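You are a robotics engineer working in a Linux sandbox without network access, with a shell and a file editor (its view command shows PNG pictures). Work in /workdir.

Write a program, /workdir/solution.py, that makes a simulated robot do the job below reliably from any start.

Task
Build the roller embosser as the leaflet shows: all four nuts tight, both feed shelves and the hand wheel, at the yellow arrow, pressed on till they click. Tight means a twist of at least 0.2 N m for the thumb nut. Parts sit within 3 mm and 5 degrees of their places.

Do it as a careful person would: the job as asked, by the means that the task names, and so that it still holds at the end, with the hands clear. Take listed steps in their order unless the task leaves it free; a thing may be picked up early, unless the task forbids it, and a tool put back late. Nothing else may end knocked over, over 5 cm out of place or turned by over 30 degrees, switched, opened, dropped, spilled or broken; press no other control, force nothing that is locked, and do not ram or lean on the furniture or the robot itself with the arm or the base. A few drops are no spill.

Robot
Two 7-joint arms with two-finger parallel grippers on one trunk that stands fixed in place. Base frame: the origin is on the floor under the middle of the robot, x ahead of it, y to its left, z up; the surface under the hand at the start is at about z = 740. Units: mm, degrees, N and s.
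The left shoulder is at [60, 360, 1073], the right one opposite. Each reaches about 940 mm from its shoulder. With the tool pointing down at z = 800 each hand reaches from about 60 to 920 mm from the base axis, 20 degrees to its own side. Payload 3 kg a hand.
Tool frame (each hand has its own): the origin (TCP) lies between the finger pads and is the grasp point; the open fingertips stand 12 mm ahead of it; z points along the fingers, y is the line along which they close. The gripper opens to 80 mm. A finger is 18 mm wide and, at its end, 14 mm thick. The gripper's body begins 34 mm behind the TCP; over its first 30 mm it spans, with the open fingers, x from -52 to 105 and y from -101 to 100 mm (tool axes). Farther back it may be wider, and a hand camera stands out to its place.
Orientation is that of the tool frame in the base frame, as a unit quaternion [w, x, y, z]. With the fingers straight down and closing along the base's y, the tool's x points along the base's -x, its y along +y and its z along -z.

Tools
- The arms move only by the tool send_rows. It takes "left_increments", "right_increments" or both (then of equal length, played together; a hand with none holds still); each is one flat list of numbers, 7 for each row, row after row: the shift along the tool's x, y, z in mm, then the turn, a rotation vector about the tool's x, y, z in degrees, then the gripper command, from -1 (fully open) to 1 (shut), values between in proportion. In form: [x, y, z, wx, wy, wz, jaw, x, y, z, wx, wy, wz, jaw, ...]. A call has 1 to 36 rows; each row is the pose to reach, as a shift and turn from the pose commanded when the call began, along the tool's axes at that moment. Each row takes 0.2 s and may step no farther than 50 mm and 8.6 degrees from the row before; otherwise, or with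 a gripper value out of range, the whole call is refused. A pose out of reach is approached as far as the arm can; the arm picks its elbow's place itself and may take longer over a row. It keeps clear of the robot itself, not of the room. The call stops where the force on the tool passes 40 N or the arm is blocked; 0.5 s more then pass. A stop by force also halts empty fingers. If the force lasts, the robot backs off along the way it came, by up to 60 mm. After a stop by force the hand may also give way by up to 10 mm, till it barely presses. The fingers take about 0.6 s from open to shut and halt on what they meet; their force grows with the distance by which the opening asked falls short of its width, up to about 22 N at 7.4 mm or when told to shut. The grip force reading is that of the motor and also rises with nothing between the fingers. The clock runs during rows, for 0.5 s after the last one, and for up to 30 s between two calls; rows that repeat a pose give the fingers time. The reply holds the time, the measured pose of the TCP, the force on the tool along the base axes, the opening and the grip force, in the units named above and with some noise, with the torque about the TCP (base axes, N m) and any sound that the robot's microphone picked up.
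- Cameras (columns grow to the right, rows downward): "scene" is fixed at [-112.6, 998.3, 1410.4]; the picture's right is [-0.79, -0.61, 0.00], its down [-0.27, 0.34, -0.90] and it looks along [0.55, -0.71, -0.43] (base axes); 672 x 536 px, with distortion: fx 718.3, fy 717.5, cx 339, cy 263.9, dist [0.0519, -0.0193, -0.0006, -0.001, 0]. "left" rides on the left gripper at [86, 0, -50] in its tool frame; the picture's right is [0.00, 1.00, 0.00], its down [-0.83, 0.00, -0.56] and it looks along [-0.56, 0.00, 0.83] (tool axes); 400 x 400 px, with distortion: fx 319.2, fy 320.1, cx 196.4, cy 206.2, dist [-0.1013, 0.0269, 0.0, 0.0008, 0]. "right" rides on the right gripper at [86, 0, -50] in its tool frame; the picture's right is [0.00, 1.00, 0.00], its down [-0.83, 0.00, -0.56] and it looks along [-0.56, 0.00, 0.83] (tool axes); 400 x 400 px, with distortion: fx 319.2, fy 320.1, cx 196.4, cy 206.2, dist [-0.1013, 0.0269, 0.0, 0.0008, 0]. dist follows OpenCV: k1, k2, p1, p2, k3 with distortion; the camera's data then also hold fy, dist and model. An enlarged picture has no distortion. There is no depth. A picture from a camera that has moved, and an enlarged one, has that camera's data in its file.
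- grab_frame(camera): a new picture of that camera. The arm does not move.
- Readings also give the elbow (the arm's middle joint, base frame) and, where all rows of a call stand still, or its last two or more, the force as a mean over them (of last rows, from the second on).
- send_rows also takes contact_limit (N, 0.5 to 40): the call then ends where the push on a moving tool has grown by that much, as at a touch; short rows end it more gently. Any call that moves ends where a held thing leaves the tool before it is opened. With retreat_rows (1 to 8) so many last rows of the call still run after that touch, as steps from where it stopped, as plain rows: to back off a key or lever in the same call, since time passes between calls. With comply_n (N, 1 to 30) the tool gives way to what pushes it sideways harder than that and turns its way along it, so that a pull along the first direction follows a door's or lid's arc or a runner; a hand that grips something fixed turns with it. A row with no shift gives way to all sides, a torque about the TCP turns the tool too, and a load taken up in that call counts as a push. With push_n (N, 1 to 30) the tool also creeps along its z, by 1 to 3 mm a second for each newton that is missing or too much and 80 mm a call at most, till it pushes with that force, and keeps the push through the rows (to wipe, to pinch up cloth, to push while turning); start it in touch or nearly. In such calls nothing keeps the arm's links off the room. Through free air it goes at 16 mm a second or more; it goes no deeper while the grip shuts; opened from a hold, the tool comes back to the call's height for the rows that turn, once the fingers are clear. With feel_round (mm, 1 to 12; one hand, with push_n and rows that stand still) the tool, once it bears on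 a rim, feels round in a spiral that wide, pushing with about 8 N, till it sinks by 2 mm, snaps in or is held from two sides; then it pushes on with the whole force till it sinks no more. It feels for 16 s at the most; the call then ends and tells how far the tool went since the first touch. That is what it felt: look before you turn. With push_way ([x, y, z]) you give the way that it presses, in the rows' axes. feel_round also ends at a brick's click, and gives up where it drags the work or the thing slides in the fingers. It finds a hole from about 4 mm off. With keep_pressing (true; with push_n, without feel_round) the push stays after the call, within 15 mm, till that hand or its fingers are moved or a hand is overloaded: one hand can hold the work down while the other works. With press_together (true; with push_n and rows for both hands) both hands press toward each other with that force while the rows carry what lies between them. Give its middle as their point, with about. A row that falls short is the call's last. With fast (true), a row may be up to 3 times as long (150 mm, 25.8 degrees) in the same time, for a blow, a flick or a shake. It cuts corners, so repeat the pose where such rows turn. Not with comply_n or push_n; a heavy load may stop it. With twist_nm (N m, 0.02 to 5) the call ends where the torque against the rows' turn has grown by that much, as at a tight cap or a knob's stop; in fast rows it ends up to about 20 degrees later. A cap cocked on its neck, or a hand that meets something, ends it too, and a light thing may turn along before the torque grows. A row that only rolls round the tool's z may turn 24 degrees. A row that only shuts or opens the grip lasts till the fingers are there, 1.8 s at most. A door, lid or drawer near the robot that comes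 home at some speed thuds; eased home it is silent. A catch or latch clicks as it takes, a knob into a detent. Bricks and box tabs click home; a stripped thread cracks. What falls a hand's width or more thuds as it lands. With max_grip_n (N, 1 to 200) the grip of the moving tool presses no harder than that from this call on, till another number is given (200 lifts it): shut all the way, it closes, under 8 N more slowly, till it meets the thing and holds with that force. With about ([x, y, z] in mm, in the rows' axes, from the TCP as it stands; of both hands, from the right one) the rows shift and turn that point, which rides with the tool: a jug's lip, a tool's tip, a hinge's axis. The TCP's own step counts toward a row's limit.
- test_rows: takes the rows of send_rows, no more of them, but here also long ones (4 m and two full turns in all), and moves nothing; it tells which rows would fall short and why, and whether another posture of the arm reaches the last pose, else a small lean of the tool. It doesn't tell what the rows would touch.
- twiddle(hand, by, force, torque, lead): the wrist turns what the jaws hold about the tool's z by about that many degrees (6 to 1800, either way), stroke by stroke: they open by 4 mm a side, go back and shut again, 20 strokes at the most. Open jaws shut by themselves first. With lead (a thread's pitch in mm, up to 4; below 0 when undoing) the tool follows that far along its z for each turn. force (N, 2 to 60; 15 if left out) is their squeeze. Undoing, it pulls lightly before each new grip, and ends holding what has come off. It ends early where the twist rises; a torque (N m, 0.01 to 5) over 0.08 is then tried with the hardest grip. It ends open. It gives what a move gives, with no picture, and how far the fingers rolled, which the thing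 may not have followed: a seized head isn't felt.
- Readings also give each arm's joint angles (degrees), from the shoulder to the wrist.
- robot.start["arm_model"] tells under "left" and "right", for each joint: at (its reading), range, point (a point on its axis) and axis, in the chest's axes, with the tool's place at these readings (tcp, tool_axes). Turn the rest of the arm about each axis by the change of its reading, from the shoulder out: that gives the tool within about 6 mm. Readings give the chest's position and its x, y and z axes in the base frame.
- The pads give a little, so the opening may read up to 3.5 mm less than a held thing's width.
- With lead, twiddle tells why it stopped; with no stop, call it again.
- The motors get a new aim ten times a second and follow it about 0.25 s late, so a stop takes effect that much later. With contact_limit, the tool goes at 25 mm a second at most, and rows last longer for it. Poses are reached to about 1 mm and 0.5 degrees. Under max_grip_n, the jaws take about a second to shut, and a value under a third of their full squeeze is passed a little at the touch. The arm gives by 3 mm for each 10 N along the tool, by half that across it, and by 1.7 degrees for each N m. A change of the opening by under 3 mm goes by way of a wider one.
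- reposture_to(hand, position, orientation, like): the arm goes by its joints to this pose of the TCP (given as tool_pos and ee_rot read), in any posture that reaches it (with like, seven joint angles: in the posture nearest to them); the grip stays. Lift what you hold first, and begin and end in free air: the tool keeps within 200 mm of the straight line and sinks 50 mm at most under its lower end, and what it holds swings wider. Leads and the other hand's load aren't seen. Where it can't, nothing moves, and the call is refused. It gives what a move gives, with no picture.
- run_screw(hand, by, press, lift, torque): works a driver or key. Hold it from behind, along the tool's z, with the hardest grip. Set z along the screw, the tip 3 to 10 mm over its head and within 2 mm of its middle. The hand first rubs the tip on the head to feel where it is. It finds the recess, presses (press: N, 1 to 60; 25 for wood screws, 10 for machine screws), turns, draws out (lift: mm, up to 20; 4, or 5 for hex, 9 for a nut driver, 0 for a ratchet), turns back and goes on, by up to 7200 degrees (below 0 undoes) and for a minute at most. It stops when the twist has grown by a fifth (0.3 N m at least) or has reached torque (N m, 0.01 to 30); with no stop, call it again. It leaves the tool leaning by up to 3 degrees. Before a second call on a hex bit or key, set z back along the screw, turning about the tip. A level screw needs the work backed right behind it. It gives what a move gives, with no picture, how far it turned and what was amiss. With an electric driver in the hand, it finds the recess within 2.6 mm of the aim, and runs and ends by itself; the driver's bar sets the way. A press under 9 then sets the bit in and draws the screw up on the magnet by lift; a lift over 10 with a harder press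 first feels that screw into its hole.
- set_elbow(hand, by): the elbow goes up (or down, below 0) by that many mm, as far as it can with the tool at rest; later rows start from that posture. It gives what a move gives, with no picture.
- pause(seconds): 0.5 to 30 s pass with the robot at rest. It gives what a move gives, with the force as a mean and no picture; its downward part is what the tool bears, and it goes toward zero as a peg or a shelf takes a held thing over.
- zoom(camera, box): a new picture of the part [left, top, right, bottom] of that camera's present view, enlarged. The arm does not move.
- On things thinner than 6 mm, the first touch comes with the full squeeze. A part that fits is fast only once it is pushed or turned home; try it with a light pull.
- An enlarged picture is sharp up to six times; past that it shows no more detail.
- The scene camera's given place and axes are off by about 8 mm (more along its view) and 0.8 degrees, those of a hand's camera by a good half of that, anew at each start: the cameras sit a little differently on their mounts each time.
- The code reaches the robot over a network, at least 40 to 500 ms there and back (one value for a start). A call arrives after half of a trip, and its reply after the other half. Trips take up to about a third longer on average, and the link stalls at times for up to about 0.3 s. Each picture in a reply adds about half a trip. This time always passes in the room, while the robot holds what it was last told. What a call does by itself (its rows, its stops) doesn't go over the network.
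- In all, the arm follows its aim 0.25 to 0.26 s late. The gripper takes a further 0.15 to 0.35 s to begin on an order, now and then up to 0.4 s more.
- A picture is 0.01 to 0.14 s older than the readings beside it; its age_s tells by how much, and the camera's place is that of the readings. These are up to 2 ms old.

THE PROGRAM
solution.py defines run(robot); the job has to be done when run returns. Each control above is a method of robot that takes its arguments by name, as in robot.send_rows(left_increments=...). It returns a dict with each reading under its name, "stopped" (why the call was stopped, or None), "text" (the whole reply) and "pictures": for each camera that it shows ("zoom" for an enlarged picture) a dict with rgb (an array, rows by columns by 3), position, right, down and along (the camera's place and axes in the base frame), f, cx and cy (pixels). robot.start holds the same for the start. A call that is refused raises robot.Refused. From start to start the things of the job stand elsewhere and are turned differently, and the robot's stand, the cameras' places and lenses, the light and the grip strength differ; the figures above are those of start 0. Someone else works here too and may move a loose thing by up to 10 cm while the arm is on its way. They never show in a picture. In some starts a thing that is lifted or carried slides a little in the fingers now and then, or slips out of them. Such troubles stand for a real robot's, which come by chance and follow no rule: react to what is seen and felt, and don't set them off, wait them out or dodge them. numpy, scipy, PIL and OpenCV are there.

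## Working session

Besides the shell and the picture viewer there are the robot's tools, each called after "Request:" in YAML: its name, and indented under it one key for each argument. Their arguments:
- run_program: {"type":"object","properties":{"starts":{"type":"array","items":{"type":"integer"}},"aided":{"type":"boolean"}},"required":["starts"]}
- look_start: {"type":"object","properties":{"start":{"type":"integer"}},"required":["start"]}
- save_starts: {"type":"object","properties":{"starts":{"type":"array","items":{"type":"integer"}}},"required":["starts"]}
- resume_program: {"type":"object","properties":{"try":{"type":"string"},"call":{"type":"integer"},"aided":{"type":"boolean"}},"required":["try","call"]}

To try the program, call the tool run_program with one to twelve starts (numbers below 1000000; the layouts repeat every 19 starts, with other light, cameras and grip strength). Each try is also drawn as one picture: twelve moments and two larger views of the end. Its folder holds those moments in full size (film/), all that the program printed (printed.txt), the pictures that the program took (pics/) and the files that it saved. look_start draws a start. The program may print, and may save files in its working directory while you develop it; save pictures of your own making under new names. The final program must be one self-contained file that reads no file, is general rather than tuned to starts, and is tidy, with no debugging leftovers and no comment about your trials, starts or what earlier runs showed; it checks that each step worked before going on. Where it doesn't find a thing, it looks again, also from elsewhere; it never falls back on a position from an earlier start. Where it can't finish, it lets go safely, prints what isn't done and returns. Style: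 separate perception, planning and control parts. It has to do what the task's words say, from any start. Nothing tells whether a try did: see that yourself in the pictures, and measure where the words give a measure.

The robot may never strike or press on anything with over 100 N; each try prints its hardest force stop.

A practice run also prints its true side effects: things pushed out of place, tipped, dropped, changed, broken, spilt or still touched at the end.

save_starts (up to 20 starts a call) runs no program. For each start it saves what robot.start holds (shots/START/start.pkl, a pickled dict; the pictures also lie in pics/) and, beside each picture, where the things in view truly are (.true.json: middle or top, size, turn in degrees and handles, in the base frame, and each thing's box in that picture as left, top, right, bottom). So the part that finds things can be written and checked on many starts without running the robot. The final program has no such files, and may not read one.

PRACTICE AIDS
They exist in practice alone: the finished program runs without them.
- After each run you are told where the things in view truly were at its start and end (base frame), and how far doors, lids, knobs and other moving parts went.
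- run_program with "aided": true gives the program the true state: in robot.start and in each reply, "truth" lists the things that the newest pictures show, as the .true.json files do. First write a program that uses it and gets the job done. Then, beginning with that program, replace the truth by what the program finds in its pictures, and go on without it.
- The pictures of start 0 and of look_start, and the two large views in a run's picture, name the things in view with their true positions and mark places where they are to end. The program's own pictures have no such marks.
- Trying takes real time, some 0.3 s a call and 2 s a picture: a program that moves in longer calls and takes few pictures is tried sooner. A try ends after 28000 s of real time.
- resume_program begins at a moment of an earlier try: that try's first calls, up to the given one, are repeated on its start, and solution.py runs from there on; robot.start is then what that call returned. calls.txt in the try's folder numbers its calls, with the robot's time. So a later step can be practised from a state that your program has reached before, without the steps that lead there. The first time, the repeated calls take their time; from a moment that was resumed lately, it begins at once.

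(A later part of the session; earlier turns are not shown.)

```bash
cd /workdir; cat src/g_job.py
```

```text
from f_control import *  # module

# ======================================================================
# The job
# ======================================================================

NAMES = {"black": "black foot block", "grey": "grey roller", "white": "white bearing block",
         "pink": "pink roller", "shelf": "feed shelf", "red": "red pressure block",
         "bridge": "bridge plate", "nut": "thumb nut", "wheel": "hand wheel"}
TABLE = ((230, -560), (950, 560))
SURVEY = {"left": [(400, 380), (640, 400), (800, 270), (720, 60), (420, 110)],
          "right": [(400, -430), (420, -170), (640, -170), (800, -200), (680, -440)]}
ATTEMPTS = 12
# Closer than this over its seat, a part is on its posts or in its notches or slots.
ENGAGED = {"black": 99, "white": 63, "red": 33, "grey": 3, "pink": 3, "shelf": 5.5, "bridge": 21, "nut": 12}
# On their way down, these blocks pass close by the end of a roller, and can come to rest on its rim.
ROLLER_BESIDE = {"white": "grey", "red": "pink"}
THREAD_LENGTH, THREAD_PITCH = 8.2, 1.25
SEATING_TORQUE, PROOF_TORQUE = 0.12, 0.3
CARRYING_STRIDE = 24


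class Hands:
    """Both arms, of which one works at a time while the other is parked."""

    def __init__(self, robot, scene):
        self.arms = [Arm(robot, "left"), Arm(robot, "right")]
        self.reaches = [arm.reach for arm in self.arms]
        self.scene = scene

    @property
    def clicks(self):
        return sum(arm.clicks for arm in self.arms)

    def of(self, reach):
        return self.arms[self.reaches.index(reach)]

    def use(self, arm):
        for other in self.arms:
            if other is not arm:
                other.park()
        return arm

    def park(self):
        for arm in self.arms:
            arm.park()

    def way(self, arm, goal, load=None):
        way = route(arm.reach, arm.aim, goal, self.scene.things(), load)
        if way is None:
            raise Setback("there is no free way")
        return way

    def passable(self, arm, goal, descend=False):
        """A way for the empty hand to above a goal, from its rest posture if need be; or None."""
        while True:
            way = route(arm.reach, arm.aim, goal, self.scene.things())
            if way is not None and arm.can_follow(way + [goal] * descend):
                return way
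            if arm.parked:
                return None
            arm.park()

    def come_down(self, options, opening):
        """Brings a hand down to the first of the options (pairs of reach and pose) that it can get to."""
        for reach, tool in itertools.islice(options, 10):
            arm = self.of(reach)
            if (way := self.passable(arm, tool, descend=True)) is not None:
                arm.opening = float(opening)
                arm.arrive(*way)
                arm.arrive(tool, stride=8, contact_limit=8)
                return arm
        raise Setback("the fingers can't get there")

    def handiest(self, target, distance):
        """The arm that sees a point most easily."""
        def trouble(arm):
            options = viewpoints(arm.reach, target, distance, 0, None, self.scene.things())
            return next(options, (np.inf,))[0] + 0.5 * arm.parked - arm.reach.sign * target[1] / 200

        return self.use(min(self.arms, key=trouble))

    def views(self, arm, target, distance, count=1, tilt=0, yaw=None, size=None):
        """Pictures of a point from different sides, as many of them as can be had."""
        pictures = []
        for tool in spread_views(arm.reach, target, distance, tilt, yaw, self.scene.things()):
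            way = self.passable(arm, tool)
            if way is not None:
                arm.opening = 80.0
                arm.arrive(*way, within=8)
                pictures.append(arm.look(target, size))
            if len(pictures) == count:
                break
        return pictures


class Lookout:
    """Keeps the scene up to date by looking."""

    def __init__(self, hands, scene):
        self.hands, self.scene = hands, scene
        self.surveys = 0
        self.mistakes = []
        self.base_in_doubt = False

    def survey(self):
        """Pictures of the whole table, each time from somewhat other places."""
        turned, shift = (0, 50, -50)[self.surveys % 3], (0, 60, -40, 110)[self.surveys % 4]
        self.surveys += 1
        pictures = []
        for arm in self.hands.arms:
            self.hands.use(arm)
            for x, y in SURVEY[arm.side]:
                target = np.array([x, y + shift * arm.reach.sign, TABLE_Z])
                pictures += self.hands.views(arm, target, 430, tilt=20, yaw=turned)
        return pictures

    def get_bearings(self):
        """Finds the base, calibrates the cameras on it, and finds everything else."""
        for _ in range(3):
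            pictures = self.survey()
            for arm in self.hands.arms:
                arm.camera.balance([p for p in pictures if p.camera is arm.camera])
            if self.calibrate_on_base(pictures):
                break
        else:
            raise Unfinished("the base was not found")
        self.scene.furniture = find({"leaflet": 1, "board": 2}, pictures, *TABLE, self.scene.things())
        self.take_stock(pictures)
        self.scene.mark_table()

    def calibrate_on_base(self, pictures):
        sightings = sight_base(pictures, (300, -350), (750, 300))
        if not sightings:
            return False
        far, near, middle = [], [], levelled(sightings[0][1])[:3, 3]
        for arm in self.hands.arms[::-1]:
            self.hands.use(arm)
            far += self.hands.views(arm, middle + 40 * EZ, 300, count=4, tilt=5)
            near += self.hands.views(arm, middle + 70 * EZ, 170, count=3)
        sightings = sight_base(far, middle - 45, middle + 45)
        if len({p.camera for p, _ in sightings}) < 2:
            return False
        base = calibrate(sightings, levelled(sightings[0][1]))[0]
        fits = [(p, *fit(SHAPES["base"], base, [p], stiffness(2, 0.5))) for p in far + near]
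        sightings = [(p, T) for p, T, score in fits if score > 0.5]
        if any(sum(p.camera is arm.camera for p, _ in sightings) < 3 for arm in self.hands.arms):
            return False
        base, score = calibrate(sightings, levelled(base))
        self.scene.base = base if score > 0.5 else None
        return score > 0.5

    def check_base(self):
        """Makes sure of where the base stands if that is in doubt, and searches for it if it has been shifted."""
        if not self.base_in_doubt:
            return
        above = self.scene.base[:3, 3] + (POST_TOP + 5) * EZ
        arm = self.hands.handiest(above, 170)
        for distance in (170, 300):
            pictures = self.hands.views(arm, above, distance, count=2, tilt=15)
            if pictures and (self.scene.track_base(pictures) or self.scene.locate_base(pictures)):
                self.base_in_doubt = False
                return self.hands.park()
        raise Setback("the base doesn't show where it was")

    def take_stock(self, pictures):
        self.scene.loose = []
        self.scene.loose = find(self.scene.wanted(), pictures, *TABLE, self.scene.things(),
                                mistakes=self.mistakes)

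    def seek(self, kind, point):
        """Looks round a point for a part that was last seen or lost there."""
        point = np.array([*point[:2], TABLE_Z])
        pictures = self.hands.views(self.hands.handiest(point, 380), point, 380, count=3, tilt=12)
        near_machine = np.linalg.norm(point - self.scene.base[:3, 3]) < 220
        found = find({kind: 1}, pictures, point - 190, point + 190, self.scene.things(),
                     100 if near_machine else 40, self.mistakes)
        self.scene.loose += found
        return found

    def choose(self, kind):
        """The loose part of a kind that lies on the machine, or else promises least trouble."""
        def rank(thing):
            trouble = thing.troubles + angle(thing.place[:3, 2], EZ) / 60 - thing.score
            return not self.scene.lies_on_machine(thing), trouble

        for _ in range(3):
            known = [t for t in self.scene.loose if t.kind == kind]
            if known:
                return min(known, key=rank)
            self.take_stock(self.survey())
        raise Unfinished(f"no further {NAMES[kind]} was found")

    def inspect(self, thing):
        """Finds from close by how a loose part lies. Gives the pictures."""
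        scene, middle = self.scene, thing.middle
        arm = self.hands.handiest(middle, 230)
        pictures = self.hands.views(arm, middle, 230, count=2, size=125 if thing.kind == "nut" else None)
        scene.loose.remove(thing)
        found = find_again(thing, pictures, scene.things())
        unmoved = found is not None and thing.score > CLEAR and gap(found.place, thing.place)[0] < 4
        if found is None or found.score < (PLAUSIBLE if unmoved else CONVINCING):
            self.mistakes += [thing] * (thing.score < CONVINCING)
            self.seek(thing.kind, middle)
            raise Setback("it is not where it was seen")
        thing.put(found.place, found.score)
        scene.loose.append(thing)
        scene.refresh(pictures, thing)
        return pictures

    def fitted_part(self, arm, kind, seat):
        """Looks at a seat, from more sides if need be. Gives the part as found on or above it, or None."""
        scene, target = self.scene, apply(self.scene.base, seat[:3, 3])
        pictures = [] if arm.parked else [arm.look()]
        for more in (0, 2) if pictures else (3,):
            pictures += self.hands.views(arm, target, 190, count=more) if more else []
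            if not scene.track_base(pictures, [Thing(kind, scene.base @ seat)]) and more:
                scene.locate_base(pictures)
            part = part_at_seat(scene, kind, seat, pictures)
            if part.score > CONVINCING + 0.05 and is_seated(part, scene.base @ seat):
                break
        return part if part.score > CONVINCING - 0.07 else None


class Builder:
    """Takes the steps of the leaflet in their order."""

    def __init__(self, robot):
        self.robot = robot
        self.scene = Scene()
        self.hands = Hands(robot, self.scene)
        self.lookout = Lookout(self.hands, self.scene)
        self.tried = []
        self.seats_tried = set()
        self.earlier_clicks = 0
        self.tight_nuts = 0

    def build(self):
        self.hands.park()
        self.persist("finding the kit", self.lookout.get_bearings)
        for kind, count in KIT.items():
            for _ in range(count):
                self.persist(NAMES[kind], self.fit_next, kind)
                print(f"{NAMES[kind]}: fitted")
            for seat in SEATS[kind] if kind == "nut" else ():
                self.persist(NAMES[kind], self.tighten, pose(seat))
                self.tight_nuts += 1
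        self.hands.park()

    def persist(self, what, step, *arguments):
        for _ in range(ATTEMPTS):
            try:
                return step(*arguments)
            except (Setback, self.robot.Refused) as setback:
                print(f"{what}: {setback}")
                if any(arm.loaded for arm in self.hands.arms):
                    raise Unfinished(f"{what}: it could not be put down") from setback
                self.hands.park()
        raise Unfinished(f"{what}: it did not work in {ATTEMPTS} attempts")

    def fit_next(self, kind):
        self.hands.park()
        self.lookout.check_base()
        for seat in self.scene.free_seats(kind):
            if self.scene.misses(kind) and tuple(seat[:3, 3].round()) in self.seats_tried:
                arm = self.hands.handiest(apply(self.scene.base, seat[:3, 3]), 190)
                part = self.lookout.fitted_part(arm, kind, seat)
                if part is not None and part.score > CONVINCING:
                    return self.finish(arm, kind, seat)
        for stray in [t for t in self.scene.loose if t.kind != kind and self.scene.lies_on_machine(t)]:
            self.clear_away(stray)
        thing = self.lookout.choose(kind)
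        for _ in range(4):
            self.hands.park()
            thing.troubles += 1
            pictures = self.lookout.inspect(thing)
            plan = self.workable(fittings(self.scene, thing, self.hands.reaches))
            if plan is not None:
                return self.fit(plan, pictures)
            plan = self.workable(stagings(self.scene, thing, self.hands.reaches))
            if plan is not None:
                print(f"{NAMES[kind]}: setting it down elsewhere for a better grip")
                self.set_aside(plan, pictures)
            elif self.tried:
                self.tried.clear()
            elif not any(map(self.clear_away, blockers(self.scene, thing, self.hands.reaches))):
                raise Setback("the fingers can't get at it")
        raise Setback("no grip for fitting it was found")

    def workable(self, plans):
        """The first of the plans that has not been tried before and that its arm can follow."""
        fresh = (plan for plan in plans if not any(map(plan.resembles, self.tried)))
        for plan in itertools.islice(fresh, 30):
            arm = self.hands.use(self.hands.of(plan.reach))
            way = plan.way(arm.aim, self.scene.things())
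            if way is not None and arm.can_follow(way):
                return plan
        return None

    def clear_away(self, thing):
        """Moves a loose part that is in the way. Tells whether that could be done."""
        if next(stagings(self.scene, thing, self.hands.reaches), None) is None:
            return False
        pictures = self.lookout.inspect(thing)
        plan = self.workable(stagings(self.scene, thing, self.hands.reaches))
        if plan is not None:
            print(f"{NAMES[thing.kind]}: moving it out of the way")
            self.set_aside(plan, pictures)
        return plan is not None

    # ---- Taking and setting down ----

    def take(self, plan, pictures):
        """Grips and lifts a part. Gives the arm that holds it."""
        arm, thing = self.hands.of(plan.reach), plan.thing
        before = backed(plan.start @ plan.grasp, STANDOFF)
        self.tried.append(plan)
        arm.opening = plan.opening
        arm.move(*self.hands.way(arm, before))
        arm.arrive(before, stride=15, contact_limit=10)
        place = confirmed(thing, pictures, arm.look(), self.scene.things(without=thing))
        if place is None:
            self.scene.loose.remove(thing)
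            arm.go(raised(aloft(arm.aim), 30))
            self.lookout.seek(thing.kind, thing.middle)
            raise Setback("it has been moved")
        plan.start = place @ inverse(thing.place) @ plan.start
        take = plan.start @ plan.grasp
        arm.move(backed(take, STANDOFF))
        touched = arm.go(take, stride=10, rest=1, contact_limit=6)
        if gap(arm.tool, take)[0] > 4:
            arm.go(backed(take, STANDOFF))
            raise Setback("the fingers didn't get down to it")
        too_deep = apply(inverse(take), arm.tool[:3, 3])[2]
        if touched or too_deep > 1:
            arm.go(backed(arm.aim, max(too_deep, 1.0)))
        arm.grip(0)
        if not plan.holds(arm.width):
            arm.grip(plan.opening)
            arm.go(backed(take, STANDOFF))
            raise Setback("the fingers didn't get hold of it")
        plan.grasp = plan.grasp @ pose(apply(inverse(take), arm.tool[:3, 3]) * (1, 0, 1))
        if self.scene.lies_on_machine(thing):
            self.lookout.base_in_doubt = True
            stuck = all(arm.go(aloft(arm.aim, plan.load), stride=3, contact_limit=9, comply_n=2) for _ in range(3))
        else:
            stuck = arm.push(EZ, 12, 14, stride=4)
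        if stuck:
            arm.grip(plan.opening)
            raise Setback("it is stuck")
        self.scene.loose.remove(thing)
        return arm

    def set_down(self, arm, plan, place):
        """Lowers the held part to a pose till it touches, and lets go."""
        tool = place @ plan.grasp
        arm.move(*self.hands.way(arm, tool, plan.load), stride=CARRYING_STRIDE)
        arm.arrive(raised(tool, 34), within=3, stride=15, contact_limit=10)
        if not arm.push(-EZ, 46, 3, stride=3):
            raise Setback("there is nothing under it")
        arm.grip(min(80, plan.width + 9))
        plan.thing.put(place, plan.thing.score)
        self.scene.loose.append(plan.thing)
        arm.go(backed(arm.aim, STANDOFF))

    @contextlib.contextmanager
    def carrying(self, arm, plan):
        """Whatever goes wrong meanwhile, the part is put down safely, or looked for if it fell."""
        try:
            try:
                yield
            except (Setback, self.robot.Refused):
                if arm.loaded:
                    self.put_back(arm, plan)
                raise
        except Dropped:
            where, self.lookout.base_in_doubt = arm.tool[:3, 3], True
            arm.park()
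            self.lookout.seek(plan.thing.kind, where)
            raise

    def put_back(self, arm, plan):
        for place in (refuge(self.scene, plan), plan.start):
            try:
                return self.set_down(arm, plan, place)
            except Dropped:
                raise
            except (Setback, self.robot.Refused):
                arm.park()

    def set_aside(self, plan, pictures):
        arm = self.take(plan, pictures)
        with self.carrying(arm, plan):
            self.set_down(arm, plan, plan.end)

    # ---- Fitting ----

    def fit(self, plan, pictures):
        kind, scene = plan.thing.kind, self.scene
        seat = inverse(scene.base) @ plan.end
        arm = self.take(plan, pictures)
        self.earlier_clicks, self.lookout.base_in_doubt = self.hands.clicks, True
        self.seats_tried.add(tuple(seat[:3, 3].round()))
        with self.carrying(arm, plan):
            if kind == "wheel":
                self.slide_on_wheel(arm, plan, seat)
            else:
                self.insert(arm, plan, seat)
        if kind == "nut":
            with contextlib.suppress(Setback, self.robot.Refused):
                self.run_down(arm, seat, THREAD_LENGTH)
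        arm.grip(min(80, plan.width + 10))
        arm.arrive(aloft(raised(arm.aim, 20)), within=3)
        self.finish(arm, kind, seat)

    @property
    def clicked(self):
        return self.hands.clicks > self.earlier_clicks

    def finish(self, arm, kind, seat):
        """Presses home what has to click, and counts a part as fitted if it
        shows in its place. For now a nut only has to be on its thread."""
        scene = self.scene
        if kind == "shelf":
            self.press_shelf(arm, seat)
        elif kind == "wheel" and not self.clicked:
            self.press_wheel(seat)
        part = self.lookout.fitted_part(arm, kind, seat)
        if part is not None and kind in ROLLER_BESIDE and 4 < part.middle[2] - TABLE_Z - seat[2, 3] < 14:
            print(f"{NAMES[kind]}: it rests on the roller, which is moved aside")
            with contextlib.suppress(Setback):
                arm = self.recentre(ROLLER_BESIDE[kind], part)
            part = self.lookout.fitted_part(self.hands.use(arm), kind, seat)
        if part is None:
            self.lookout.seek(kind, apply(scene.base, seat[:3, 3]))
            raise Setback("it doesn't show in its place")
        if not is_seated(part, scene.base @ seat, 3.0 * (self.clicked or kind == "nut"), THREAD_LENGTH * (kind == "nut")):
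            scene.loose.append(part)
            raise Setback("it doesn't sit in its place")
        if kind in ("shelf", "wheel") and not self.clicked:
            print(f"{NAMES[kind]}: it is pressed home, but no click was heard")
        scene.fitted.append((kind, inverse(scene.base) @ part.place))
        self.lookout.base_in_doubt = False
        self.tried.clear()

    def line_up(self, arm, plan, place, margin):
        """Brings the held part to a pose in the base's frame, by what the camera shows of both.
        Gives the part's pose in the tool frame."""
        kind, held = plan.load
        goal = self.scene.base @ place @ inverse(held)
        arm.move(*self.hands.way(arm, goal, (kind, held)), stride=CARRYING_STRIDE)
        arm.arrive(goal, stride=5, contact_limit=8)
        for _ in range(3):
            picture = arm.look()
            seen, score = held_pose(kind, arm.tool @ held, arm.tool, picture, margin)
            if score > CONVINCING:
                held = inverse(arm.tool) @ seen
            if not self.scene.track_base([picture], [Thing(kind, arm.tool @ held)]):
                raise Setback("the base doesn't show where it was")
            goal = self.scene.base @ place @ inverse(held)
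            distance, degrees = gap(arm.tool, goal)
            if gap(held, plan.load[1])[1] > 25 or not hand_clear([goal], plan.width, self.scene.things()):
                raise Setback("it has slid too far in the fingers")
            arm.arrive(goal)
            if distance < 3 and degrees < 2.5:
                break
        return held

    def insert(self, arm, plan, seat):
        """Lowers the held part onto its posts, or into its notches or slots, as far as the hand can go.
        One picture tells little about how a shelf or a nut is held, so at first it is trusted less."""
        kind, scene = plan.thing.kind, self.scene
        for margin in (0.27 if kind in ("shelf", "nut") else 0.08, 0.08, 0.4):
            held = self.line_up(arm, plan, raised(seat, HOVER[kind]), margin)
            seated, above = scene.base @ seat @ inverse(held), arm.aim
            rise = release_height(kind, seated, plan.width + 10, scene.things())
            height, weight = seated[2, 3] + (THREAD_LENGTH - 2 if kind == "nut" else rise - 1), arm.force[2]
            self.lower(arm, height, weight)
            if arm.tool[2, 3] - seated[2, 3] > ENGAGED[kind]:
                arm.feel(-EZ, 8, 4)
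                self.lower(arm, height, weight)
            if arm.tool[2, 3] - seated[2, 3] < ENGAGED[kind]:
                for radius in (1.5, 2.5):
                    if kind in SLIDE and arm.tool[2, 3] - height > 3.5:
                        arm.feel(-EZ, 5, radius)
                        self.lower(arm, height, weight)
                if kind in ROLLER_BESIDE:
                    arm.push(np.sign(seat[0, 3]) * scene.base[:3, 0], 3, 2, stride=0.5)
                elif kind in ROLLER_BESIDE.values():
                    self.centre(arm)
                return
            arm.go(raised(arm.aim, above[2, 3] - arm.aim[2, 3]), stride=5)
        raise Setback("it doesn't go on")

    @staticmethod
    def lower(arm, height, weight):
        """Goes down gently, giving way sideways, till the tool is at a height or gets no further."""
        stalls = 0
        for _ in range(8):
            before = arm.tool[2, 3]
            if before - height < 0.8 or stalls == 2:
                break
            limit = max(10 - (arm.force[2] - weight), 3)
            arm.push(-EZ, min(before - height, 60), limit, stride=3, comply_n=2)
            stalls = stalls + 1 if before - arm.tool[2, 3] < 0.7 else 0

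    def centre(self, arm):
        """Feels for both ends of a held roller's play between the blocks, and brings it midway."""
        arm.go(raised(arm.aim, 1.5))
        ends = []
        for sign in (1, -1):
            arm.push(sign * self.scene.base[:3, 0], 7, 4, stride=0.5)
            ends.append(arm.tool)
        arm.arrive(between(*ends, 0.5), within=0.7)

    def recentre(self, kind, block):
        """Centres a fitted roller anew, so that a block drops off its rim. Gives the arm that did it."""
        self.hands.park()
        things = [t for t in self.scene.things() if t.kind != kind] + [block]
        arm = self.hands.come_down(roller_grips(self.hands.reaches, self.scene.base @ pose(SEATS[kind][0]), things), 42)
        try:
            arm.grip(0)
            self.centre(arm)
        finally:
            arm.grip(42)
        arm.arrive(aloft(arm.aim), within=3)
        return arm

    def run_down(self, arm, seat, rise):
        """Screws a nut down from so far over its seat till it bears, and
        brings the hand back onto the post's axis after each turn."""
        middle = apply(self.scene.base, seat[:3, 3]) + NUT_GRIP * EZ
        for turns in range(int(rise / THREAD_PITCH) + 5):
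            if turns or lean_of(arm.tool) > 2:
                if arm.opening == 0:
                    arm.grip(40)
                left = max(0.0, rise - THREAD_PITCH * turns)
                arm.arrive(pose(middle + left * EZ, facing(arm.reach.chart(arm.tool)[6])))
            if arm.twiddle(360, SEATING_TORQUE):
                return
        raise Setback("it doesn't come down on its seat")

    @staticmethod
    def wring(arm, tool):
        """Turns a nut that bears till the fingers slip round its corners, and
        makes sure that it then withstands a twist well over the one asked for."""
        arm.grip(42)
        for _ in range(2):
            arm.arrive(tool @ pose(R=turn(EZ, -50)))
            arm.twist(100, 20)
        arm.arrive(tool @ pose(R=turn(EZ, -10)))
        if not arm.twist(60, 3, twist_nm=PROOF_TORQUE):
            raise Setback("it isn't tight yet")

    def tighten(self, seat):
        """Takes hold of a nut on its post once more, now that all are on, and turns it till it is tight."""
        scene, lookout = self.scene, self.lookout
        self.hands.park()
        lookout.check_base()
        n = min(range(len(scene.fitted)), key=lambda i: gap(scene.fitted[i][1], seat)[0])
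        rise = max(0.0, scene.fitted[n][1][2, 3] - seat[2, 3] - 1)
        lookout.base_in_doubt = True
        arm = self.hands.come_down(nut_grips(self.hands.reaches, scene.base @ raised(seat, rise), scene.things()), 42)
        tool = raised(arm.aim, -rise)
        self.run_down(arm, seat, rise)
        self.wring(arm, tool)
        arm.arrive(aloft(raised(arm.aim, 20)), within=3)
        nut = lookout.fitted_part(arm, "nut", seat)
        if nut is not None:
            scene.fitted[n] = "nut", inverse(scene.base) @ nut.place
        if nut is None or not is_seated(nut, scene.base @ seat, 3.0):
            raise Setback("it doesn't show right down on its post")
        lookout.base_in_doubt = False

    def approach(self, arm, point, way):
        """Brings shut fingertips to just short of a point that they are to press along a direction."""
        return self.hands.come_down(pokes([arm.reach], point, way, self.scene.things()), 0)

    def press_shelf(self, arm, seat):
        for x, force in ((0, 10), (24, 15), (-24, 15), (0, 24)):
            top = apply(self.scene.base, seat[:3, 3] + (x, 4 * np.sign(seat[1, 3]), 20.9))
            self.approach(arm, top, -EZ).push(-EZ, POKE_GAP + 8, force, stride=1.5)
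            arm.settle()
            beside_slots = apply(arm.tool, FINGERTIP)[2] - top[2] > ENGAGED["shelf"]
            arm.arrive(aloft(arm.aim), within=3)
            if self.clicked or beside_slots:
                break
        arm.grip(80)

    def slide_on_wheel(self, arm, plan, seat):
        inward = -self.scene.base[:3, 0]
        held = self.line_up(arm, plan, shifted(seat, (24, 0, 40)), 0.08)
        home = self.scene.base @ seat @ inverse(held)
        arm.arrive(shifted(home, -24 * inward), stride=10)
        arm.push(inward, 30, 5, stride=1.5)
        if (home[:3, 3] - arm.tool[:3, 3]) @ inward > 11:
            arm.feel(inward, 8, 4)
        if (home[:3, 3] - arm.tool[:3, 3]) @ inward > 11:
            arm.go(shifted(home, -24 * inward), stride=5)
            raise Setback("it doesn't go on its stub")
        if not self.clicked:
            arm.push(inward, 12, max(11 + arm.force @ inward, 2), stride=1.0)
            arm.settle()

    def press_wheel(self, seat):
        """Presses the wheel home while the other hand backs the machine at its far end."""
        self.hands.park()
        base, inward = self.scene.base, -self.scene.base[:3, 0]
        pressing, backing = self.hands.arms[::1 if inward[1] < 0 else -1]
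        self.approach(backing, apply(base, (-90, 0, 66)), -inward).push(-inward, POKE_GAP + 5, 2, stride=1.0)
        self.approach(pressing, apply(base, seat[:3, 3] + (14, 0, 0)), inward)
        pressing.push(inward, POKE_GAP + 18, 8, stride=1.0)
        for _ in range(5):
            if not self.clicked:
                pressing.push(inward, 8, 5, stride=1.0)
                pressing.settle()
        for arm, way in ((pressing, -inward), (backing, inward)):
            arm.go(shifted(arm.aim, 22 * way), stride=4)
        self.hands.park()

    def let_go(self):
        for arm in self.hands.arms:
            with contextlib.suppress(Setback, self.robot.Refused):
                if arm.loaded:
                    arm.push(-EZ, arm.tool[2, 3] - TABLE_Z, 4, stride=5)
                    arm.grip(min(80, arm.width + 12))
                arm.park()


def run(robot):
    builder = Builder(robot)
    try:
        builder.build()
        print("The embosser is built.")
    except (Unfinished, Setback, robot.Refused) as reason:
        builder.let_go()
        missing = ", ".join(f"{n} x {NAMES[kind]}" for kind, n in builder.scene.wanted().items())
        print(f"Not finished: {reason}. Still to fit: {missing or 'nothing'}. "
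              f"Nuts known to be tight: {builder.tight_nuts} of {KIT['nut']}.")
```

```bash
cd /workdir; cat src/e_planning.py
```

```text
from d_finding import *  # module

# ======================================================================
# Planning: reach, clearance, viewpoints, grasps and places to set down
# ======================================================================

DOWN = np.diag([-1.0, 1.0, -1.0])
SKYLINE = TABLE_Z + 125
STANDOFF = 45.0
POKE_GAP = 8.0
NUT_GRIP = 8.0


def facing(yaw, tilt=0.0):
    """The tool pointing down, turned by yaw, its camera lowered by tilt."""
    return turn(EZ, yaw) @ turn(EY, tilt) @ DOWN


def raised(T, rise):
    return shifted(T, rise * EZ)


def backed(tool, distance):
    return shifted(tool, -distance * tool[:3, 2])


class Reach:
    """The measures of one arm, for judging tool poses and for the ways between them."""

    UPPER_ARM, FOREARM, WRIST_OFFSET, WRIST_TO_TCP = 326.6, 392.8, 88.0, 207.0
    FOLDED = 212.0

    def __init__(self, sign):
        self.sign, self.shoulder = sign, np.array([60.0, 360.0 * sign, 1073.0])

    def posture(self, tools):
        """With the elbow up: shoulder-to-wrist distance, and the wrist's twist, bend and roll."""
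        x, z = tools[..., :3, 0], tools[..., :3, 2]
        flange = tools[..., :3, 3] - self.WRIST_TO_TCP * z - self.shoulder
        radial = unit(flange * (1, 1, 0))
        out = unit(radial - z * dot(radial, z)[..., None])
        for _ in range(3):
            wrist = flange - self.WRIST_OFFSET * out
            span = np.linalg.norm(wrist, axis=-1)
            spread = (self.FOREARM ** 2 + span ** 2 - self.UPPER_ARM ** 2) / (2 * self.FOREARM * span)
            slope = (np.arcsin(wrist[..., 2] / span) - np.arccos(spread.clip(-1, 1)) - 0.21)[..., None]
            forearm = unit(wrist * (1, 1, 0)) * np.cos(slope) + EZ * np.sin(slope)
            out = unit(forearm - z * dot(forearm, z)[..., None])
            out = out * np.where(dot(out, radial) < 0, -1, 1)[..., None]
        twist = angle(np.cross(out, z), np.cross(EZ, radial))
        bend = np.degrees(np.arctan2(dot(forearm, out), dot(forearm, z)))
        roll = self.sign * np.degrees(np.arctan2(dot(np.cross(out, x), z), -dot(out, x)))
        return span, twist, bend, (roll + 225) % 360 - 225

    def strain(self, tools):
        """How awkward tool poses are for the arm; infinite where it can't take them."""
        span, twist, bend, roll = self.posture(tools)
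        cost = (np.maximum(span - 640, 0) / 35) ** 2 + (np.maximum(320 - span, 0) / 45) ** 2
        cost = cost + (np.maximum(self.FOLDED + 25 - span, 0) / 6) ** 2
        cost = cost + (twist / 60) ** 2 + (np.maximum(25 - bend, 0) / 25) ** 2
        cost = cost + (np.abs(roll + 45) / 130) ** 4 + (np.maximum(np.abs(roll + 45) - 135, 0) / 12) ** 2
        possible = (span < 712) & (span > 170) & (bend > -22) & (np.abs(roll + 45) < 157)
        return np.where(possible & (self.sign * tools[..., 1, 3] > -380), cost, np.inf)

    def chart(self, tool, roll=None):
        """Position, lean and yaw of a pose; the yaw is counted the way the wrist can turn."""
        lean = swing(-EZ, tool[:3, 2])
        yaw = heading(-lean.T @ tool[:3, 0])
        near = heading(tool[:3, 3] - self.shoulder) + self.sign * (self.posture(tool)[3] if roll is None else roll)
        return np.r_[tool[:3, 3], rotvec(lean), near + wrapped(yaw - near)]

    def steps(self, poses, stride, degrees=8.2, roll=None):
        """The way through a list of poses in steps of limited size. It begins
        at the first of them, where the wrist's roll may be known."""
        way, a = [], self.chart(poses[0], roll)
        for goal in map(self.chart, poses[1:]):
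            d = goal - a
            if abs(wrapped(d[6])) < 40 and np.linalg.norm(d[:2]) < 80:
                d[6] = wrapped(d[6])
            n = int(np.ceil(max(np.linalg.norm(d[:3]) / stride, (np.linalg.norm(d[3:6]) + abs(d[6])) / degrees, 1e-3)))
            for v in a + np.outer(np.arange(1, n + 1) / n, d):
                way.append(pose(v[:3], Rotation.from_rotvec(v[3:6], degrees=True).as_matrix() @ facing(v[6])))
            a = a + d
        return way


def clearance(shape, place, things, card_margin=14.0):
    """Room to spare between a shape and the table and things; below zero it comes too near."""
    points = apply(place, shape.cloud)
    room = points[:, 2].min() - TABLE_Z - 1.2
    low, high = points.min(0) - 25, points.max(0) + 25
    for thing in things:
        theirs = apply(thing.place, thing.shape.cloud)
        if (theirs.min(0) < high).all() and (theirs.max(0) > low).all():
            near = min(thing.shape.distance(apply(inverse(thing.place), points)),
                       shape.distance(apply(inverse(place), theirs)))
            room = min(room, near - {"leaflet": card_margin, "board": 1.2}.get(thing.kind, 2.0))
    return room


def hand_clear(tools, opening, things):
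    return all(clearance(hand_shape(round(opening)), tool, things) > 0 for tool in tools)


def lowest(shape, places):
    """The height of a shape's lowest corner, for one pose or many."""
    corners = np.vstack([s.corners for s in shape.solids])
    return (places[..., 2, :3] @ corners.T).min(-1) + places[..., 2, 3]


def aloft(tool, load=None):
    """The pose lifted, if need be, till the hand and its load pass over the machine."""
    bottom = lowest(hand_shape(80), tool)
    if load is not None:
        bottom = min(bottom, lowest(SHAPES[load[0]], tool @ load[1]))
    return raised(tool, max(0.0, SKYLINE + 14 - bottom))


def route(reach, start, goal, things, load=None):
    """Poses that lead up from the start and across to above the goal, or None.
    A load is the kind of a held part and its pose in the tool frame."""
    a, b = aloft(start, load), aloft(goal, load)
    middle = reach.steps([a, b], 20)
    middle = middle[len(middle) // 2]
    tall = [t for t in things if t.top() > SKYLINE + 4]
    least = min(reach.FOLDED + 8, reach.posture(a)[0], reach.posture(b)[0]) - 8
    for detour in (None, (0, 0, 50), (-90, 0, 30), (90, 0, 30), (-180, 0, 60), (170, 0, 60)):
        way = [a, b] if detour is None else [a, aloft(shifted(middle, detour), load), b]
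        samples = reach.steps(way, 30, 15)[:-1]
        bodies = [(hand_shape(80), T) for T in samples] + [(SHAPES[load[0]], T @ load[1]) for T in samples if load]
        if all(lowest(s, T) > SKYLINE + 4 and clearance(s, T, tall, card_margin=8) > 0 for s, T in bodies):
            if all(least < reach.posture(T)[0] < 716 for T in samples):
                return way
    return None


def viewpoint(target, distance, yaw, tilt):
    R = facing(yaw, tilt)
    return pose(target - R @ (MOUNT[:3, 3] + distance * MOUNT[:3, 2]), R)


def viewpoints(reach, target, distance, tilt, yaw, things):
    """Tool poses from which the camera sees a target freely, as (cost, pose), the best first."""
    if yaw is None:
        yaw = heading(target - reach.shoulder) - 20 * reach.sign
    options = []
    for more, turned, lean in itertools.product((0, 40, 90), range(-180, 180, 20), (0, -15, 12, -30)):
        tool = viewpoint(target, distance + more, yaw + turned, tilt + lean)
        options.append((float(reach.strain(tool)) + more / 40 + abs(turned) / 50 + abs(lean) / 12, tool))
    blinds = [s for s in solids_of(t for t in things if np.linalg.norm(t.middle - target) > 15)
              if s.distance(target) > 5 and s.radius > 20]
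    for cost, tool in sorted((o for o in options if o[0] < np.inf), key=lambda o: o[0]):
        eye = (tool @ MOUNT)[:3, 3]
        if lowest(hand_shape(80), tool) > SKYLINE + 8 and hand_clear([tool], 80, things):
            if not any(s.hides(eye, target[None], skin=-4)[0] for s in blinds):
                yield cost, tool


def spread_views(reach, target, distance, tilt, yaw, things):
    """Viewpoints of a target whose lines of sight differ well from each other."""
    lines = []
    for _, tool in viewpoints(reach, target, distance, tilt, yaw, things):
        line = (tool @ MOUNT)[:3, 2]
        if all(angle(line, other) > 32 for other in lines):
            lines.append(line)
            yield tool


# Ways to grip: the part's axis that the fingers close along, the width there, the points
# gripped, and how far short of them the TCP stays. Parts are fitted with the first grip.
def along(axis, places, centre=ORIGIN):
    return [centre + np.asarray(axis) * p for p in places]


GRIPS = {
    "black": [(EX, 20, along(EY, (0, 14, -14), 6 * EZ), (4,)), (EY, 74, [ORIGIN], (5, 9, 13)),
              (EZ, 36, along(EY, (15, -15)), (5,))],
    "white": [(EX, 20, along(EY, (0, 14, -14), 3 * EZ), (4,)), (EY, 74, [ORIGIN], (5, 9, 13)),
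              (EZ, 30, along(EY, (15, -15)), (5,))],
    "red": [(EX, 20, along(EY, (0, 14, -14)), (8.3, 10.5)), (EY, 74, [ORIGIN], (8.3, 10.5, 13)),
            (EZ, 12, [ORIGIN], (5, 9))],
    "grey": [(EY, 30, along(EX, (0, 15, -15, 40, -40)), (1, 5))],
    "pink": [(EY, 30, along(EX, (0, 15, -15, 40, -40)), (1, 5))],
    "shelf": [(EX, 6, along(EY, (15, -15, 0), np.array((46, 0, 27))), (8,)),
              (EX, 6, [(46, 8, 0), (46, -8, 0), (46, 0, -20), (46, 8, -20), (46, -8, -20)], (0, 5)),
              (EZ, 3, along(EY, (12, -12), 19.4 * EZ), (0,)), (EY, 50, along(EX, (0, 30), 19.4 * EZ), (5,))],
    "bridge": [(EY, 14, along(EX, (0, 18, -18), 14 * EZ), (6,)), (EZ, 8, along(EY, (22, -22)), (0,)),
               (EY, 74, [ORIGIN], (7,))],
    "nut": [(EY, 25.5, [2 * EZ], (5, 8, 12)), (EZ, 16, [ORIGIN], (4, 11)),
            *((turn(EX, askew) @ EY, 29, [ORIGIN], (6, 12)) for askew in (22, -22, 55, -55))],
    "wheel": [(EY, 54, [ORIGIN], (0, 6, 9)), (EX, 18, [ORIGIN], (8,))],
}
# How far the tool may lean from the vertical when a part is fitted, and how far it had best.
FITTING_LEANS = {"black": (21, 0), "white": (21, 0), "red": (21, 0), "grey": (26, 0), "pink": (26, 0),
                 "shelf": (11, 0), "bridge": (16, 0), "nut": (26, 0), "wheel": (46, 25)}
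# How high over its seat a part is lined up, and from how high it may slide home by itself.
HOVER = {"black": 118, "white": 82, "red": 52, "grey": 36, "pink": 36, "shelf": 42, "bridge": 40, "nut": 30}
SLIDE = {"black": 84, "white": 48, "red": 18, "bridge": 6}


class Grasps:
    """All the ways to hold one kind of part, as tool poses in the part's frame."""

    def __init__(self, kind):
        self.kind = kind
        rows = []
        for n, (axis, width, points, shorts) in enumerate(GRIPS[kind]):
            for (i, point), (j, short) in itertools.product(enumerate(points), enumerate(shorts)):
                for z, y in itertools.product(ring(ORIGIN, axis, 1, 72), (axis, -axis)):
                    tool = pose(point - short * z, np.column_stack([np.cross(y, z), y, z]))
                    end_in_view = kind not in ("grey", "pink") or point @ tool[:3, 0] > -1
                    cost = 0.8 * n + 0.4 * min(i, 3) + 0.6 * j + (width > 70)
                    rows.append((tool, width, n == 0 and end_in_view, cost))
        self.tools, self.widths, self.usual, self.costs = map(np.array, zip(*rows))
        axis = EX if kind == "wheel" else EZ
        turns = {"pink": [0], "nut": range(0, 360, 15), "wheel": range(0, 360, 15)}.get(kind, [0, 180])
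        self.symmetries = np.array([pose(R=turn(axis, a)) for a in turns])

    def leans(self, places):
        """How far the tool leans from the vertical, for each pose of the part and each grasp."""
        return np.degrees(np.arccos((-places[:, 2, :3] @ self.tools[:, :3, 2].T).clip(-1, 1)))

    @functools.cache
    def possible(self, n):
        """Whether the fingers, just short of shut, and the hand keep off the rest of the part."""
        hand, part = hand_shape(round(self.widths[n] + 4)), SHAPES[self.kind]
        return min(hand.distance(apply(inverse(self.tools[n]), part.cloud)),
                   part.distance(apply(self.tools[n], hand.cloud))) > 0.4


GRASPS = {kind: Grasps(kind) for kind in KIT}


class Transfer:
    """One arm takes a thing, whose pose counts as start, and brings it to the pose end."""

    def __init__(self, reach, thing, start, end, grasp, width, opening):
        self.reach, self.thing, self.start, self.end = reach, thing, start, end
        self.grasp, self.width, self.opening = grasp, width, opening

    @property
    def load(self):
        return self.thing.kind, inverse(self.grasp)

    def way(self, tool, things):
        """All the poses that the tool passes from its present one on, or None."""
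        take, leave = self.start @ self.grasp, self.end @ self.grasp
        before = backed(take, STANDOFF)
        there = route(self.reach, tool, before, things)
        onward = route(self.reach, take, leave, [t for t in things if t is not self.thing], self.load)
        return there and onward and [*there, before, take, *onward, leave]

    def resembles(self, other):
        distance, degrees = gap(self.start @ self.grasp, other.start @ other.grasp)
        return self.reach is other.reach and distance < 10 and degrees < 14

    def holds(self, width):
        """Whether shut fingers that are this far apart have the thing between them."""
        least = 12 if self.thing.kind == "nut" and self.width > 26 else self.width - 4.5
        return max(least, 0.8) < width < self.width + 2.5


def lean_of(tools):
    return angle(tools[..., :3, 2], -EZ)


def opening_for(take, width, things, thing):
    """The widest opening with which the hand gets to a grasp and up again, or None."""
    way = [backed(take, d) for d in (0, 15, 30, STANDOFF)]
    way += [raised(T, rise) for T in (take, way[-1]) for rise in (20, 50, 90)]
    for opening in dict.fromkeys(min(80, width + more) for more in (18, 12, 8)):
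        if hand_clear(way, opening, things) and clearance(hand_shape(round(opening)), take, [thing]) > -1.5:
            return opening
    return None


def effort(reach, tools):
    """The strain of tool poses and of those above them; infinite where the hand would meet the table."""
    high = tools.copy()
    high[:, 2, 3] = np.maximum(high[:, 2, 3], SKYLINE + 45)
    strain = np.maximum(reach.strain(tools), reach.strain(high))
    return np.where(lowest(hand_shape(40), tools) > TABLE_Z + 1.2, strain, np.inf)


def cheapest(reach, places, grasp, costs):
    """Those of a part's poses in which an arm holds it most easily by a grasp, as (cost, index)."""
    live = np.flatnonzero(np.isfinite(costs))
    totals = costs[live] + effort(reach, places[live] @ grasp)
    return [(totals[k], live[k]) for k in np.argsort(totals)[:12] if totals[k] < np.inf]


def transfers(thing, ends, end_costs, reaches, things, fitting):
    """Ways to bring a thing to one of the poses in ends, the easiest first."""
    kind, grasps = thing.kind, GRASPS[thing.kind]
    starts = thing.place @ grasps.symmetries
    most, best = FITTING_LEANS[kind] if fitting else (56, 0)
    take_leans, leave_leans = grasps.leans(starts), grasps.leans(ends)
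    take_costs = np.where(take_leans < 56, grasps.costs + (take_leans / 22) ** 2, np.inf)
    leave_costs = np.where((leave_leans < most) & (grasps.usual | (not fitting)),
                           end_costs[:, None] + ((leave_leans - best) / (8 if fitting else 22)) ** 2, np.inf)

    @functools.cache
    def opening(n, i):
        return opening_for(starts[i] @ grasps.tools[n], grasps.widths[n], things, Thing(kind, starts[i]))

    @functools.cache
    def can_leave(n, j):
        tool = raised(ends[j] @ grasps.tools[n], SLIDE.get(kind, 0) * fitting)
        way = [raised(tool, rise) for rise in (0, 15, 40, 80)]
        way += [backed(tool, d) for d in (15, STANDOFF)] if kind != "wheel" or not fitting else []
        return hand_clear(way, min(80, grasps.widths[n] + 9), things)

    # A grasp waits in the queue at its lowest possible cost till its poses are worth working out.
    bounds = take_costs.min(0) + leave_costs.min(0)
    queue = sorted((bounds[n], n, arm, ()) for n in np.flatnonzero(bounds < np.inf) for arm in range(len(reaches)))
    while queue and opening.cache_info().misses + can_leave.cache_info().misses < 2500:
        _, n, arm, pair = heapq.heappop(queue)
        reach, grasp = reaches[arm], grasps.tools[n]
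        if pair:
            if opening(n, pair[0]) and can_leave(n, pair[1]):
                yield Transfer(reach, thing, starts[pair[0]], ends[pair[1]], grasp, grasps.widths[n], opening(n, pair[0]))
        elif (firsts := cheapest(reach, starts, grasp, take_costs[:, n])) and grasps.possible(n):
            for (a, i), (b, j) in itertools.product(firsts, cheapest(reach, ends, grasp, leave_costs[:, n])):
                heapq.heappush(queue, (a + b, n, arm, (i, j)))


def fittings(scene, thing, reaches):
    """Ways to bring a thing straight to one of its free seats."""
    yaws = range(0, 360, 30) if thing.kind == "nut" else [0]
    ends = np.array([scene.base @ seat @ pose(R=turn(EZ, a)) for seat in scene.free_seats(thing.kind) for a in yaws])
    return transfers(thing, ends, np.zeros(len(ends)), reaches, scene.things(without=thing), fitting=True)


def free_spots(scene, thing, radius):
    """Level places on the table or a board with room around them, as (cost, point)."""
    others = scene.things(without=thing)
    grid = np.mgrid[300:800:15, -450:480:15, TABLE_Z + 4:TABLE_Z + 5].reshape(3, -1).T.astype(float)
    grid = grid[(grid[:, :2] @ scene.outline[:, :2].T + scene.outline[:, 2]).max(1) < -radius - 15]
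    room = np.full(len(grid), 130.0)
    for other in others + scene.cradles:
        local = np.abs(apply(inverse(other.place), grid))
        if other.kind == "board":
            outside = (local[:, :2] - (155, 125)).max(1)
            room[np.abs(outside) < radius + 8] = 0
            grid[outside < 0, 2] = TABLE_Z + BOARD_THICKNESS + 4
        else:
            cloud = apply(other.place, other.shape.cloud)
            apart = np.linalg.norm(grid[:, None, :2] - cloud[::4, :2], axis=2).min(1)
            apart[other.shape.solids[0].distance(apply(inverse(other.place), grid)) < 0] = 0
            room = np.minimum(room, apart - radius - 0.4 * min(cloud[:, 2].max() - TABLE_Z, 100))
    spots = []
    while len(spots) < 8 and room.max() > 8:
        i = room.argmax()
        spots.append((40 / (room[i] + 10), grid[i] - 4 * EZ))
        room[np.linalg.norm(grid - grid[i], axis=1) < 70] = 0
    return spots


def resting_poses(scene, thing, up):
    """Poses, and their costs, in which a thing can be set down with one axis of its own upward."""
    shape, level = thing.shape, swing(up, EZ)
    radius = np.linalg.norm((shape.cloud @ level.T)[:, :2], axis=1).max()
    ends, costs = [], []
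    for (cost, spot), yaw in itertools.product(free_spots(scene, thing, radius), range(0, 360, 30)):
        for axis, askew in [(EX, 0)] + list(itertools.product((EX, EY), (7, -7, 14, -14))):
            end = pose(spot, turn(EZ, yaw) @ turn(axis, askew) @ level)
            ends.append(raised(end, spot[2] - lowest(shape, end)))
            costs.append(cost + abs(askew) / 4)
    return np.array(ends).reshape(-1, 4, 4), np.array(costs)


def stagings(scene, thing, reaches, righting=True):
    """Ways to set a thing down elsewhere: the usual way up if that can be done, else
    a quarter turn nearer to that, else as it lies but with more room around it."""
    usual = RESTS[thing.kind][0][0]
    steady = [up for up, _ in RESTS[thing.kind] if np.abs(up).max() == 1]
    steady += [-up for up in steady if abs(up[2]) == 0 and thing.kind not in ("nut", "wheel")]
    present = min(steady, key=lambda up: angle(up, thing.place[2, :3]))
    ups = [present]
    if righting:
        nearer = [up for up in steady if 1 < angle(up, usual) < angle(thing.place[2, :3], usual) - 45]
        ups = [usual] + nearer[:2] + ([present] if angle(present, usual) > 1 else [])
    for up in ups:
        ends, costs = resting_poses(scene, thing, up)
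        if len(ends):
            costs += np.linalg.norm(ends[:, :2, 3] - scene.base[:2, 3], axis=1) / 400
            yield from itertools.islice(transfers(thing, ends, costs, reaches, scene.things(without=thing), False), 12)


def refuge(scene, plan):
    """Where to leave a held part that can't be fitted: where it came from, if it stood
    firmly there, else the handiest free spot."""
    if plan.start[2, 2] > 0.98 and not scene.lies_on_machine(plan.thing):
        return plan.start
    ends, costs = resting_poses(scene, plan.thing, RESTS[plan.thing.kind][0][0])
    options = cheapest(plan.reach, ends, plan.grasp, costs + (lean_of(ends @ plan.grasp) / 22) ** 2)
    free = (ends[j] for _, j in options if hand_clear([ends[j] @ plan.grasp], plan.opening, scene.things()))
    return next(free, plan.start)


def blockers(scene, thing, reaches):
    """The neighbours whose removal may let the fingers get at a thing, the surest first."""
    def helps(gone):
        rest = copy.copy(scene)
        rest.loose = [t for t in scene.loose if t not in gone]
        return next(itertools.chain(fittings(rest, thing, reaches), stagings(rest, thing, reaches)), None) is not None

    near = scene.neighbours(thing, 140)
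    if helps(near):
        yield from (other for other in near if helps([other]))
        yield from near


def release_height(kind, seated, opening, things):
    """How far above its seated pose the tool has to let go of a part, lest the hand meet the machine."""
    most = SLIDE.get(kind, 0)
    return next((rise for rise in range(0, most, 2) if hand_clear([raised(seated, rise - 3)], opening, things)), most)


def easiest(reaches, tools, usable):
    """Pairs of an arm and one of the tool poses that it can take, the easiest first."""
    options = [(float(max(reach.strain(T), reach.strain(aloft(T)))) + n / 200, reach, T)
               for reach in reaches for n, T in enumerate(tools)]
    for cost, reach, tool in sorted(options, key=lambda o: o[0]):
        if cost < np.inf and usable(tool):
            yield reach, tool


def nut_grips(reaches, place, things):
    tools = [pose(place[:3, 3] + NUT_GRIP * EZ, facing(yaw)) for yaw in range(0, 360, 20)]
    return easiest(reaches, tools, lambda tool: hand_clear([tool], 40, things))


def roller_grips(reaches, place, things):
    tools = [pose(apply(place, (x, 0, 3)), facing(heading(place[:3, 0]) + yaw, tilt))
             for tilt, x, yaw in itertools.product((0, -15, 15), (0, 20, -20), (0, 180))]
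    return easiest(reaches, tools, lambda tool: hand_clear([raised(tool, rise) for rise in (0, 25, 50)], 42, things))


def pokes(reaches, point, way, things):
    """Tool poses in which the shut fingertips stand just short of a point, to press it along a direction."""
    tip = box((-9.5, 9.5), (-14, 14), (11, 12)).corners
    tools = []
    for lean, yaw in [(0, a) for a in range(0, 360, 10)] if way[2] < -0.5 else itertools.product((25, 35), (0, 180)):
        R = turn(np.cross(way, EZ), lean) @ facing(heading(way) + yaw) if lean else facing(yaw)
        depth = tip @ R.T @ way
        tools.append(pose(point - POKE_GAP * way - R @ tip[depth > depth.max() - 0.3].mean(0), R))

    def usable(tool):
        ahead = POKE_GAP + 2 if way[2] < -0.5 else 3
        return hand_clear([tool, shifted(tool, ahead * way), raised(tool, 25), raised(tool, 50)], 0, things)

    return easiest(reaches, tools, usable)
```

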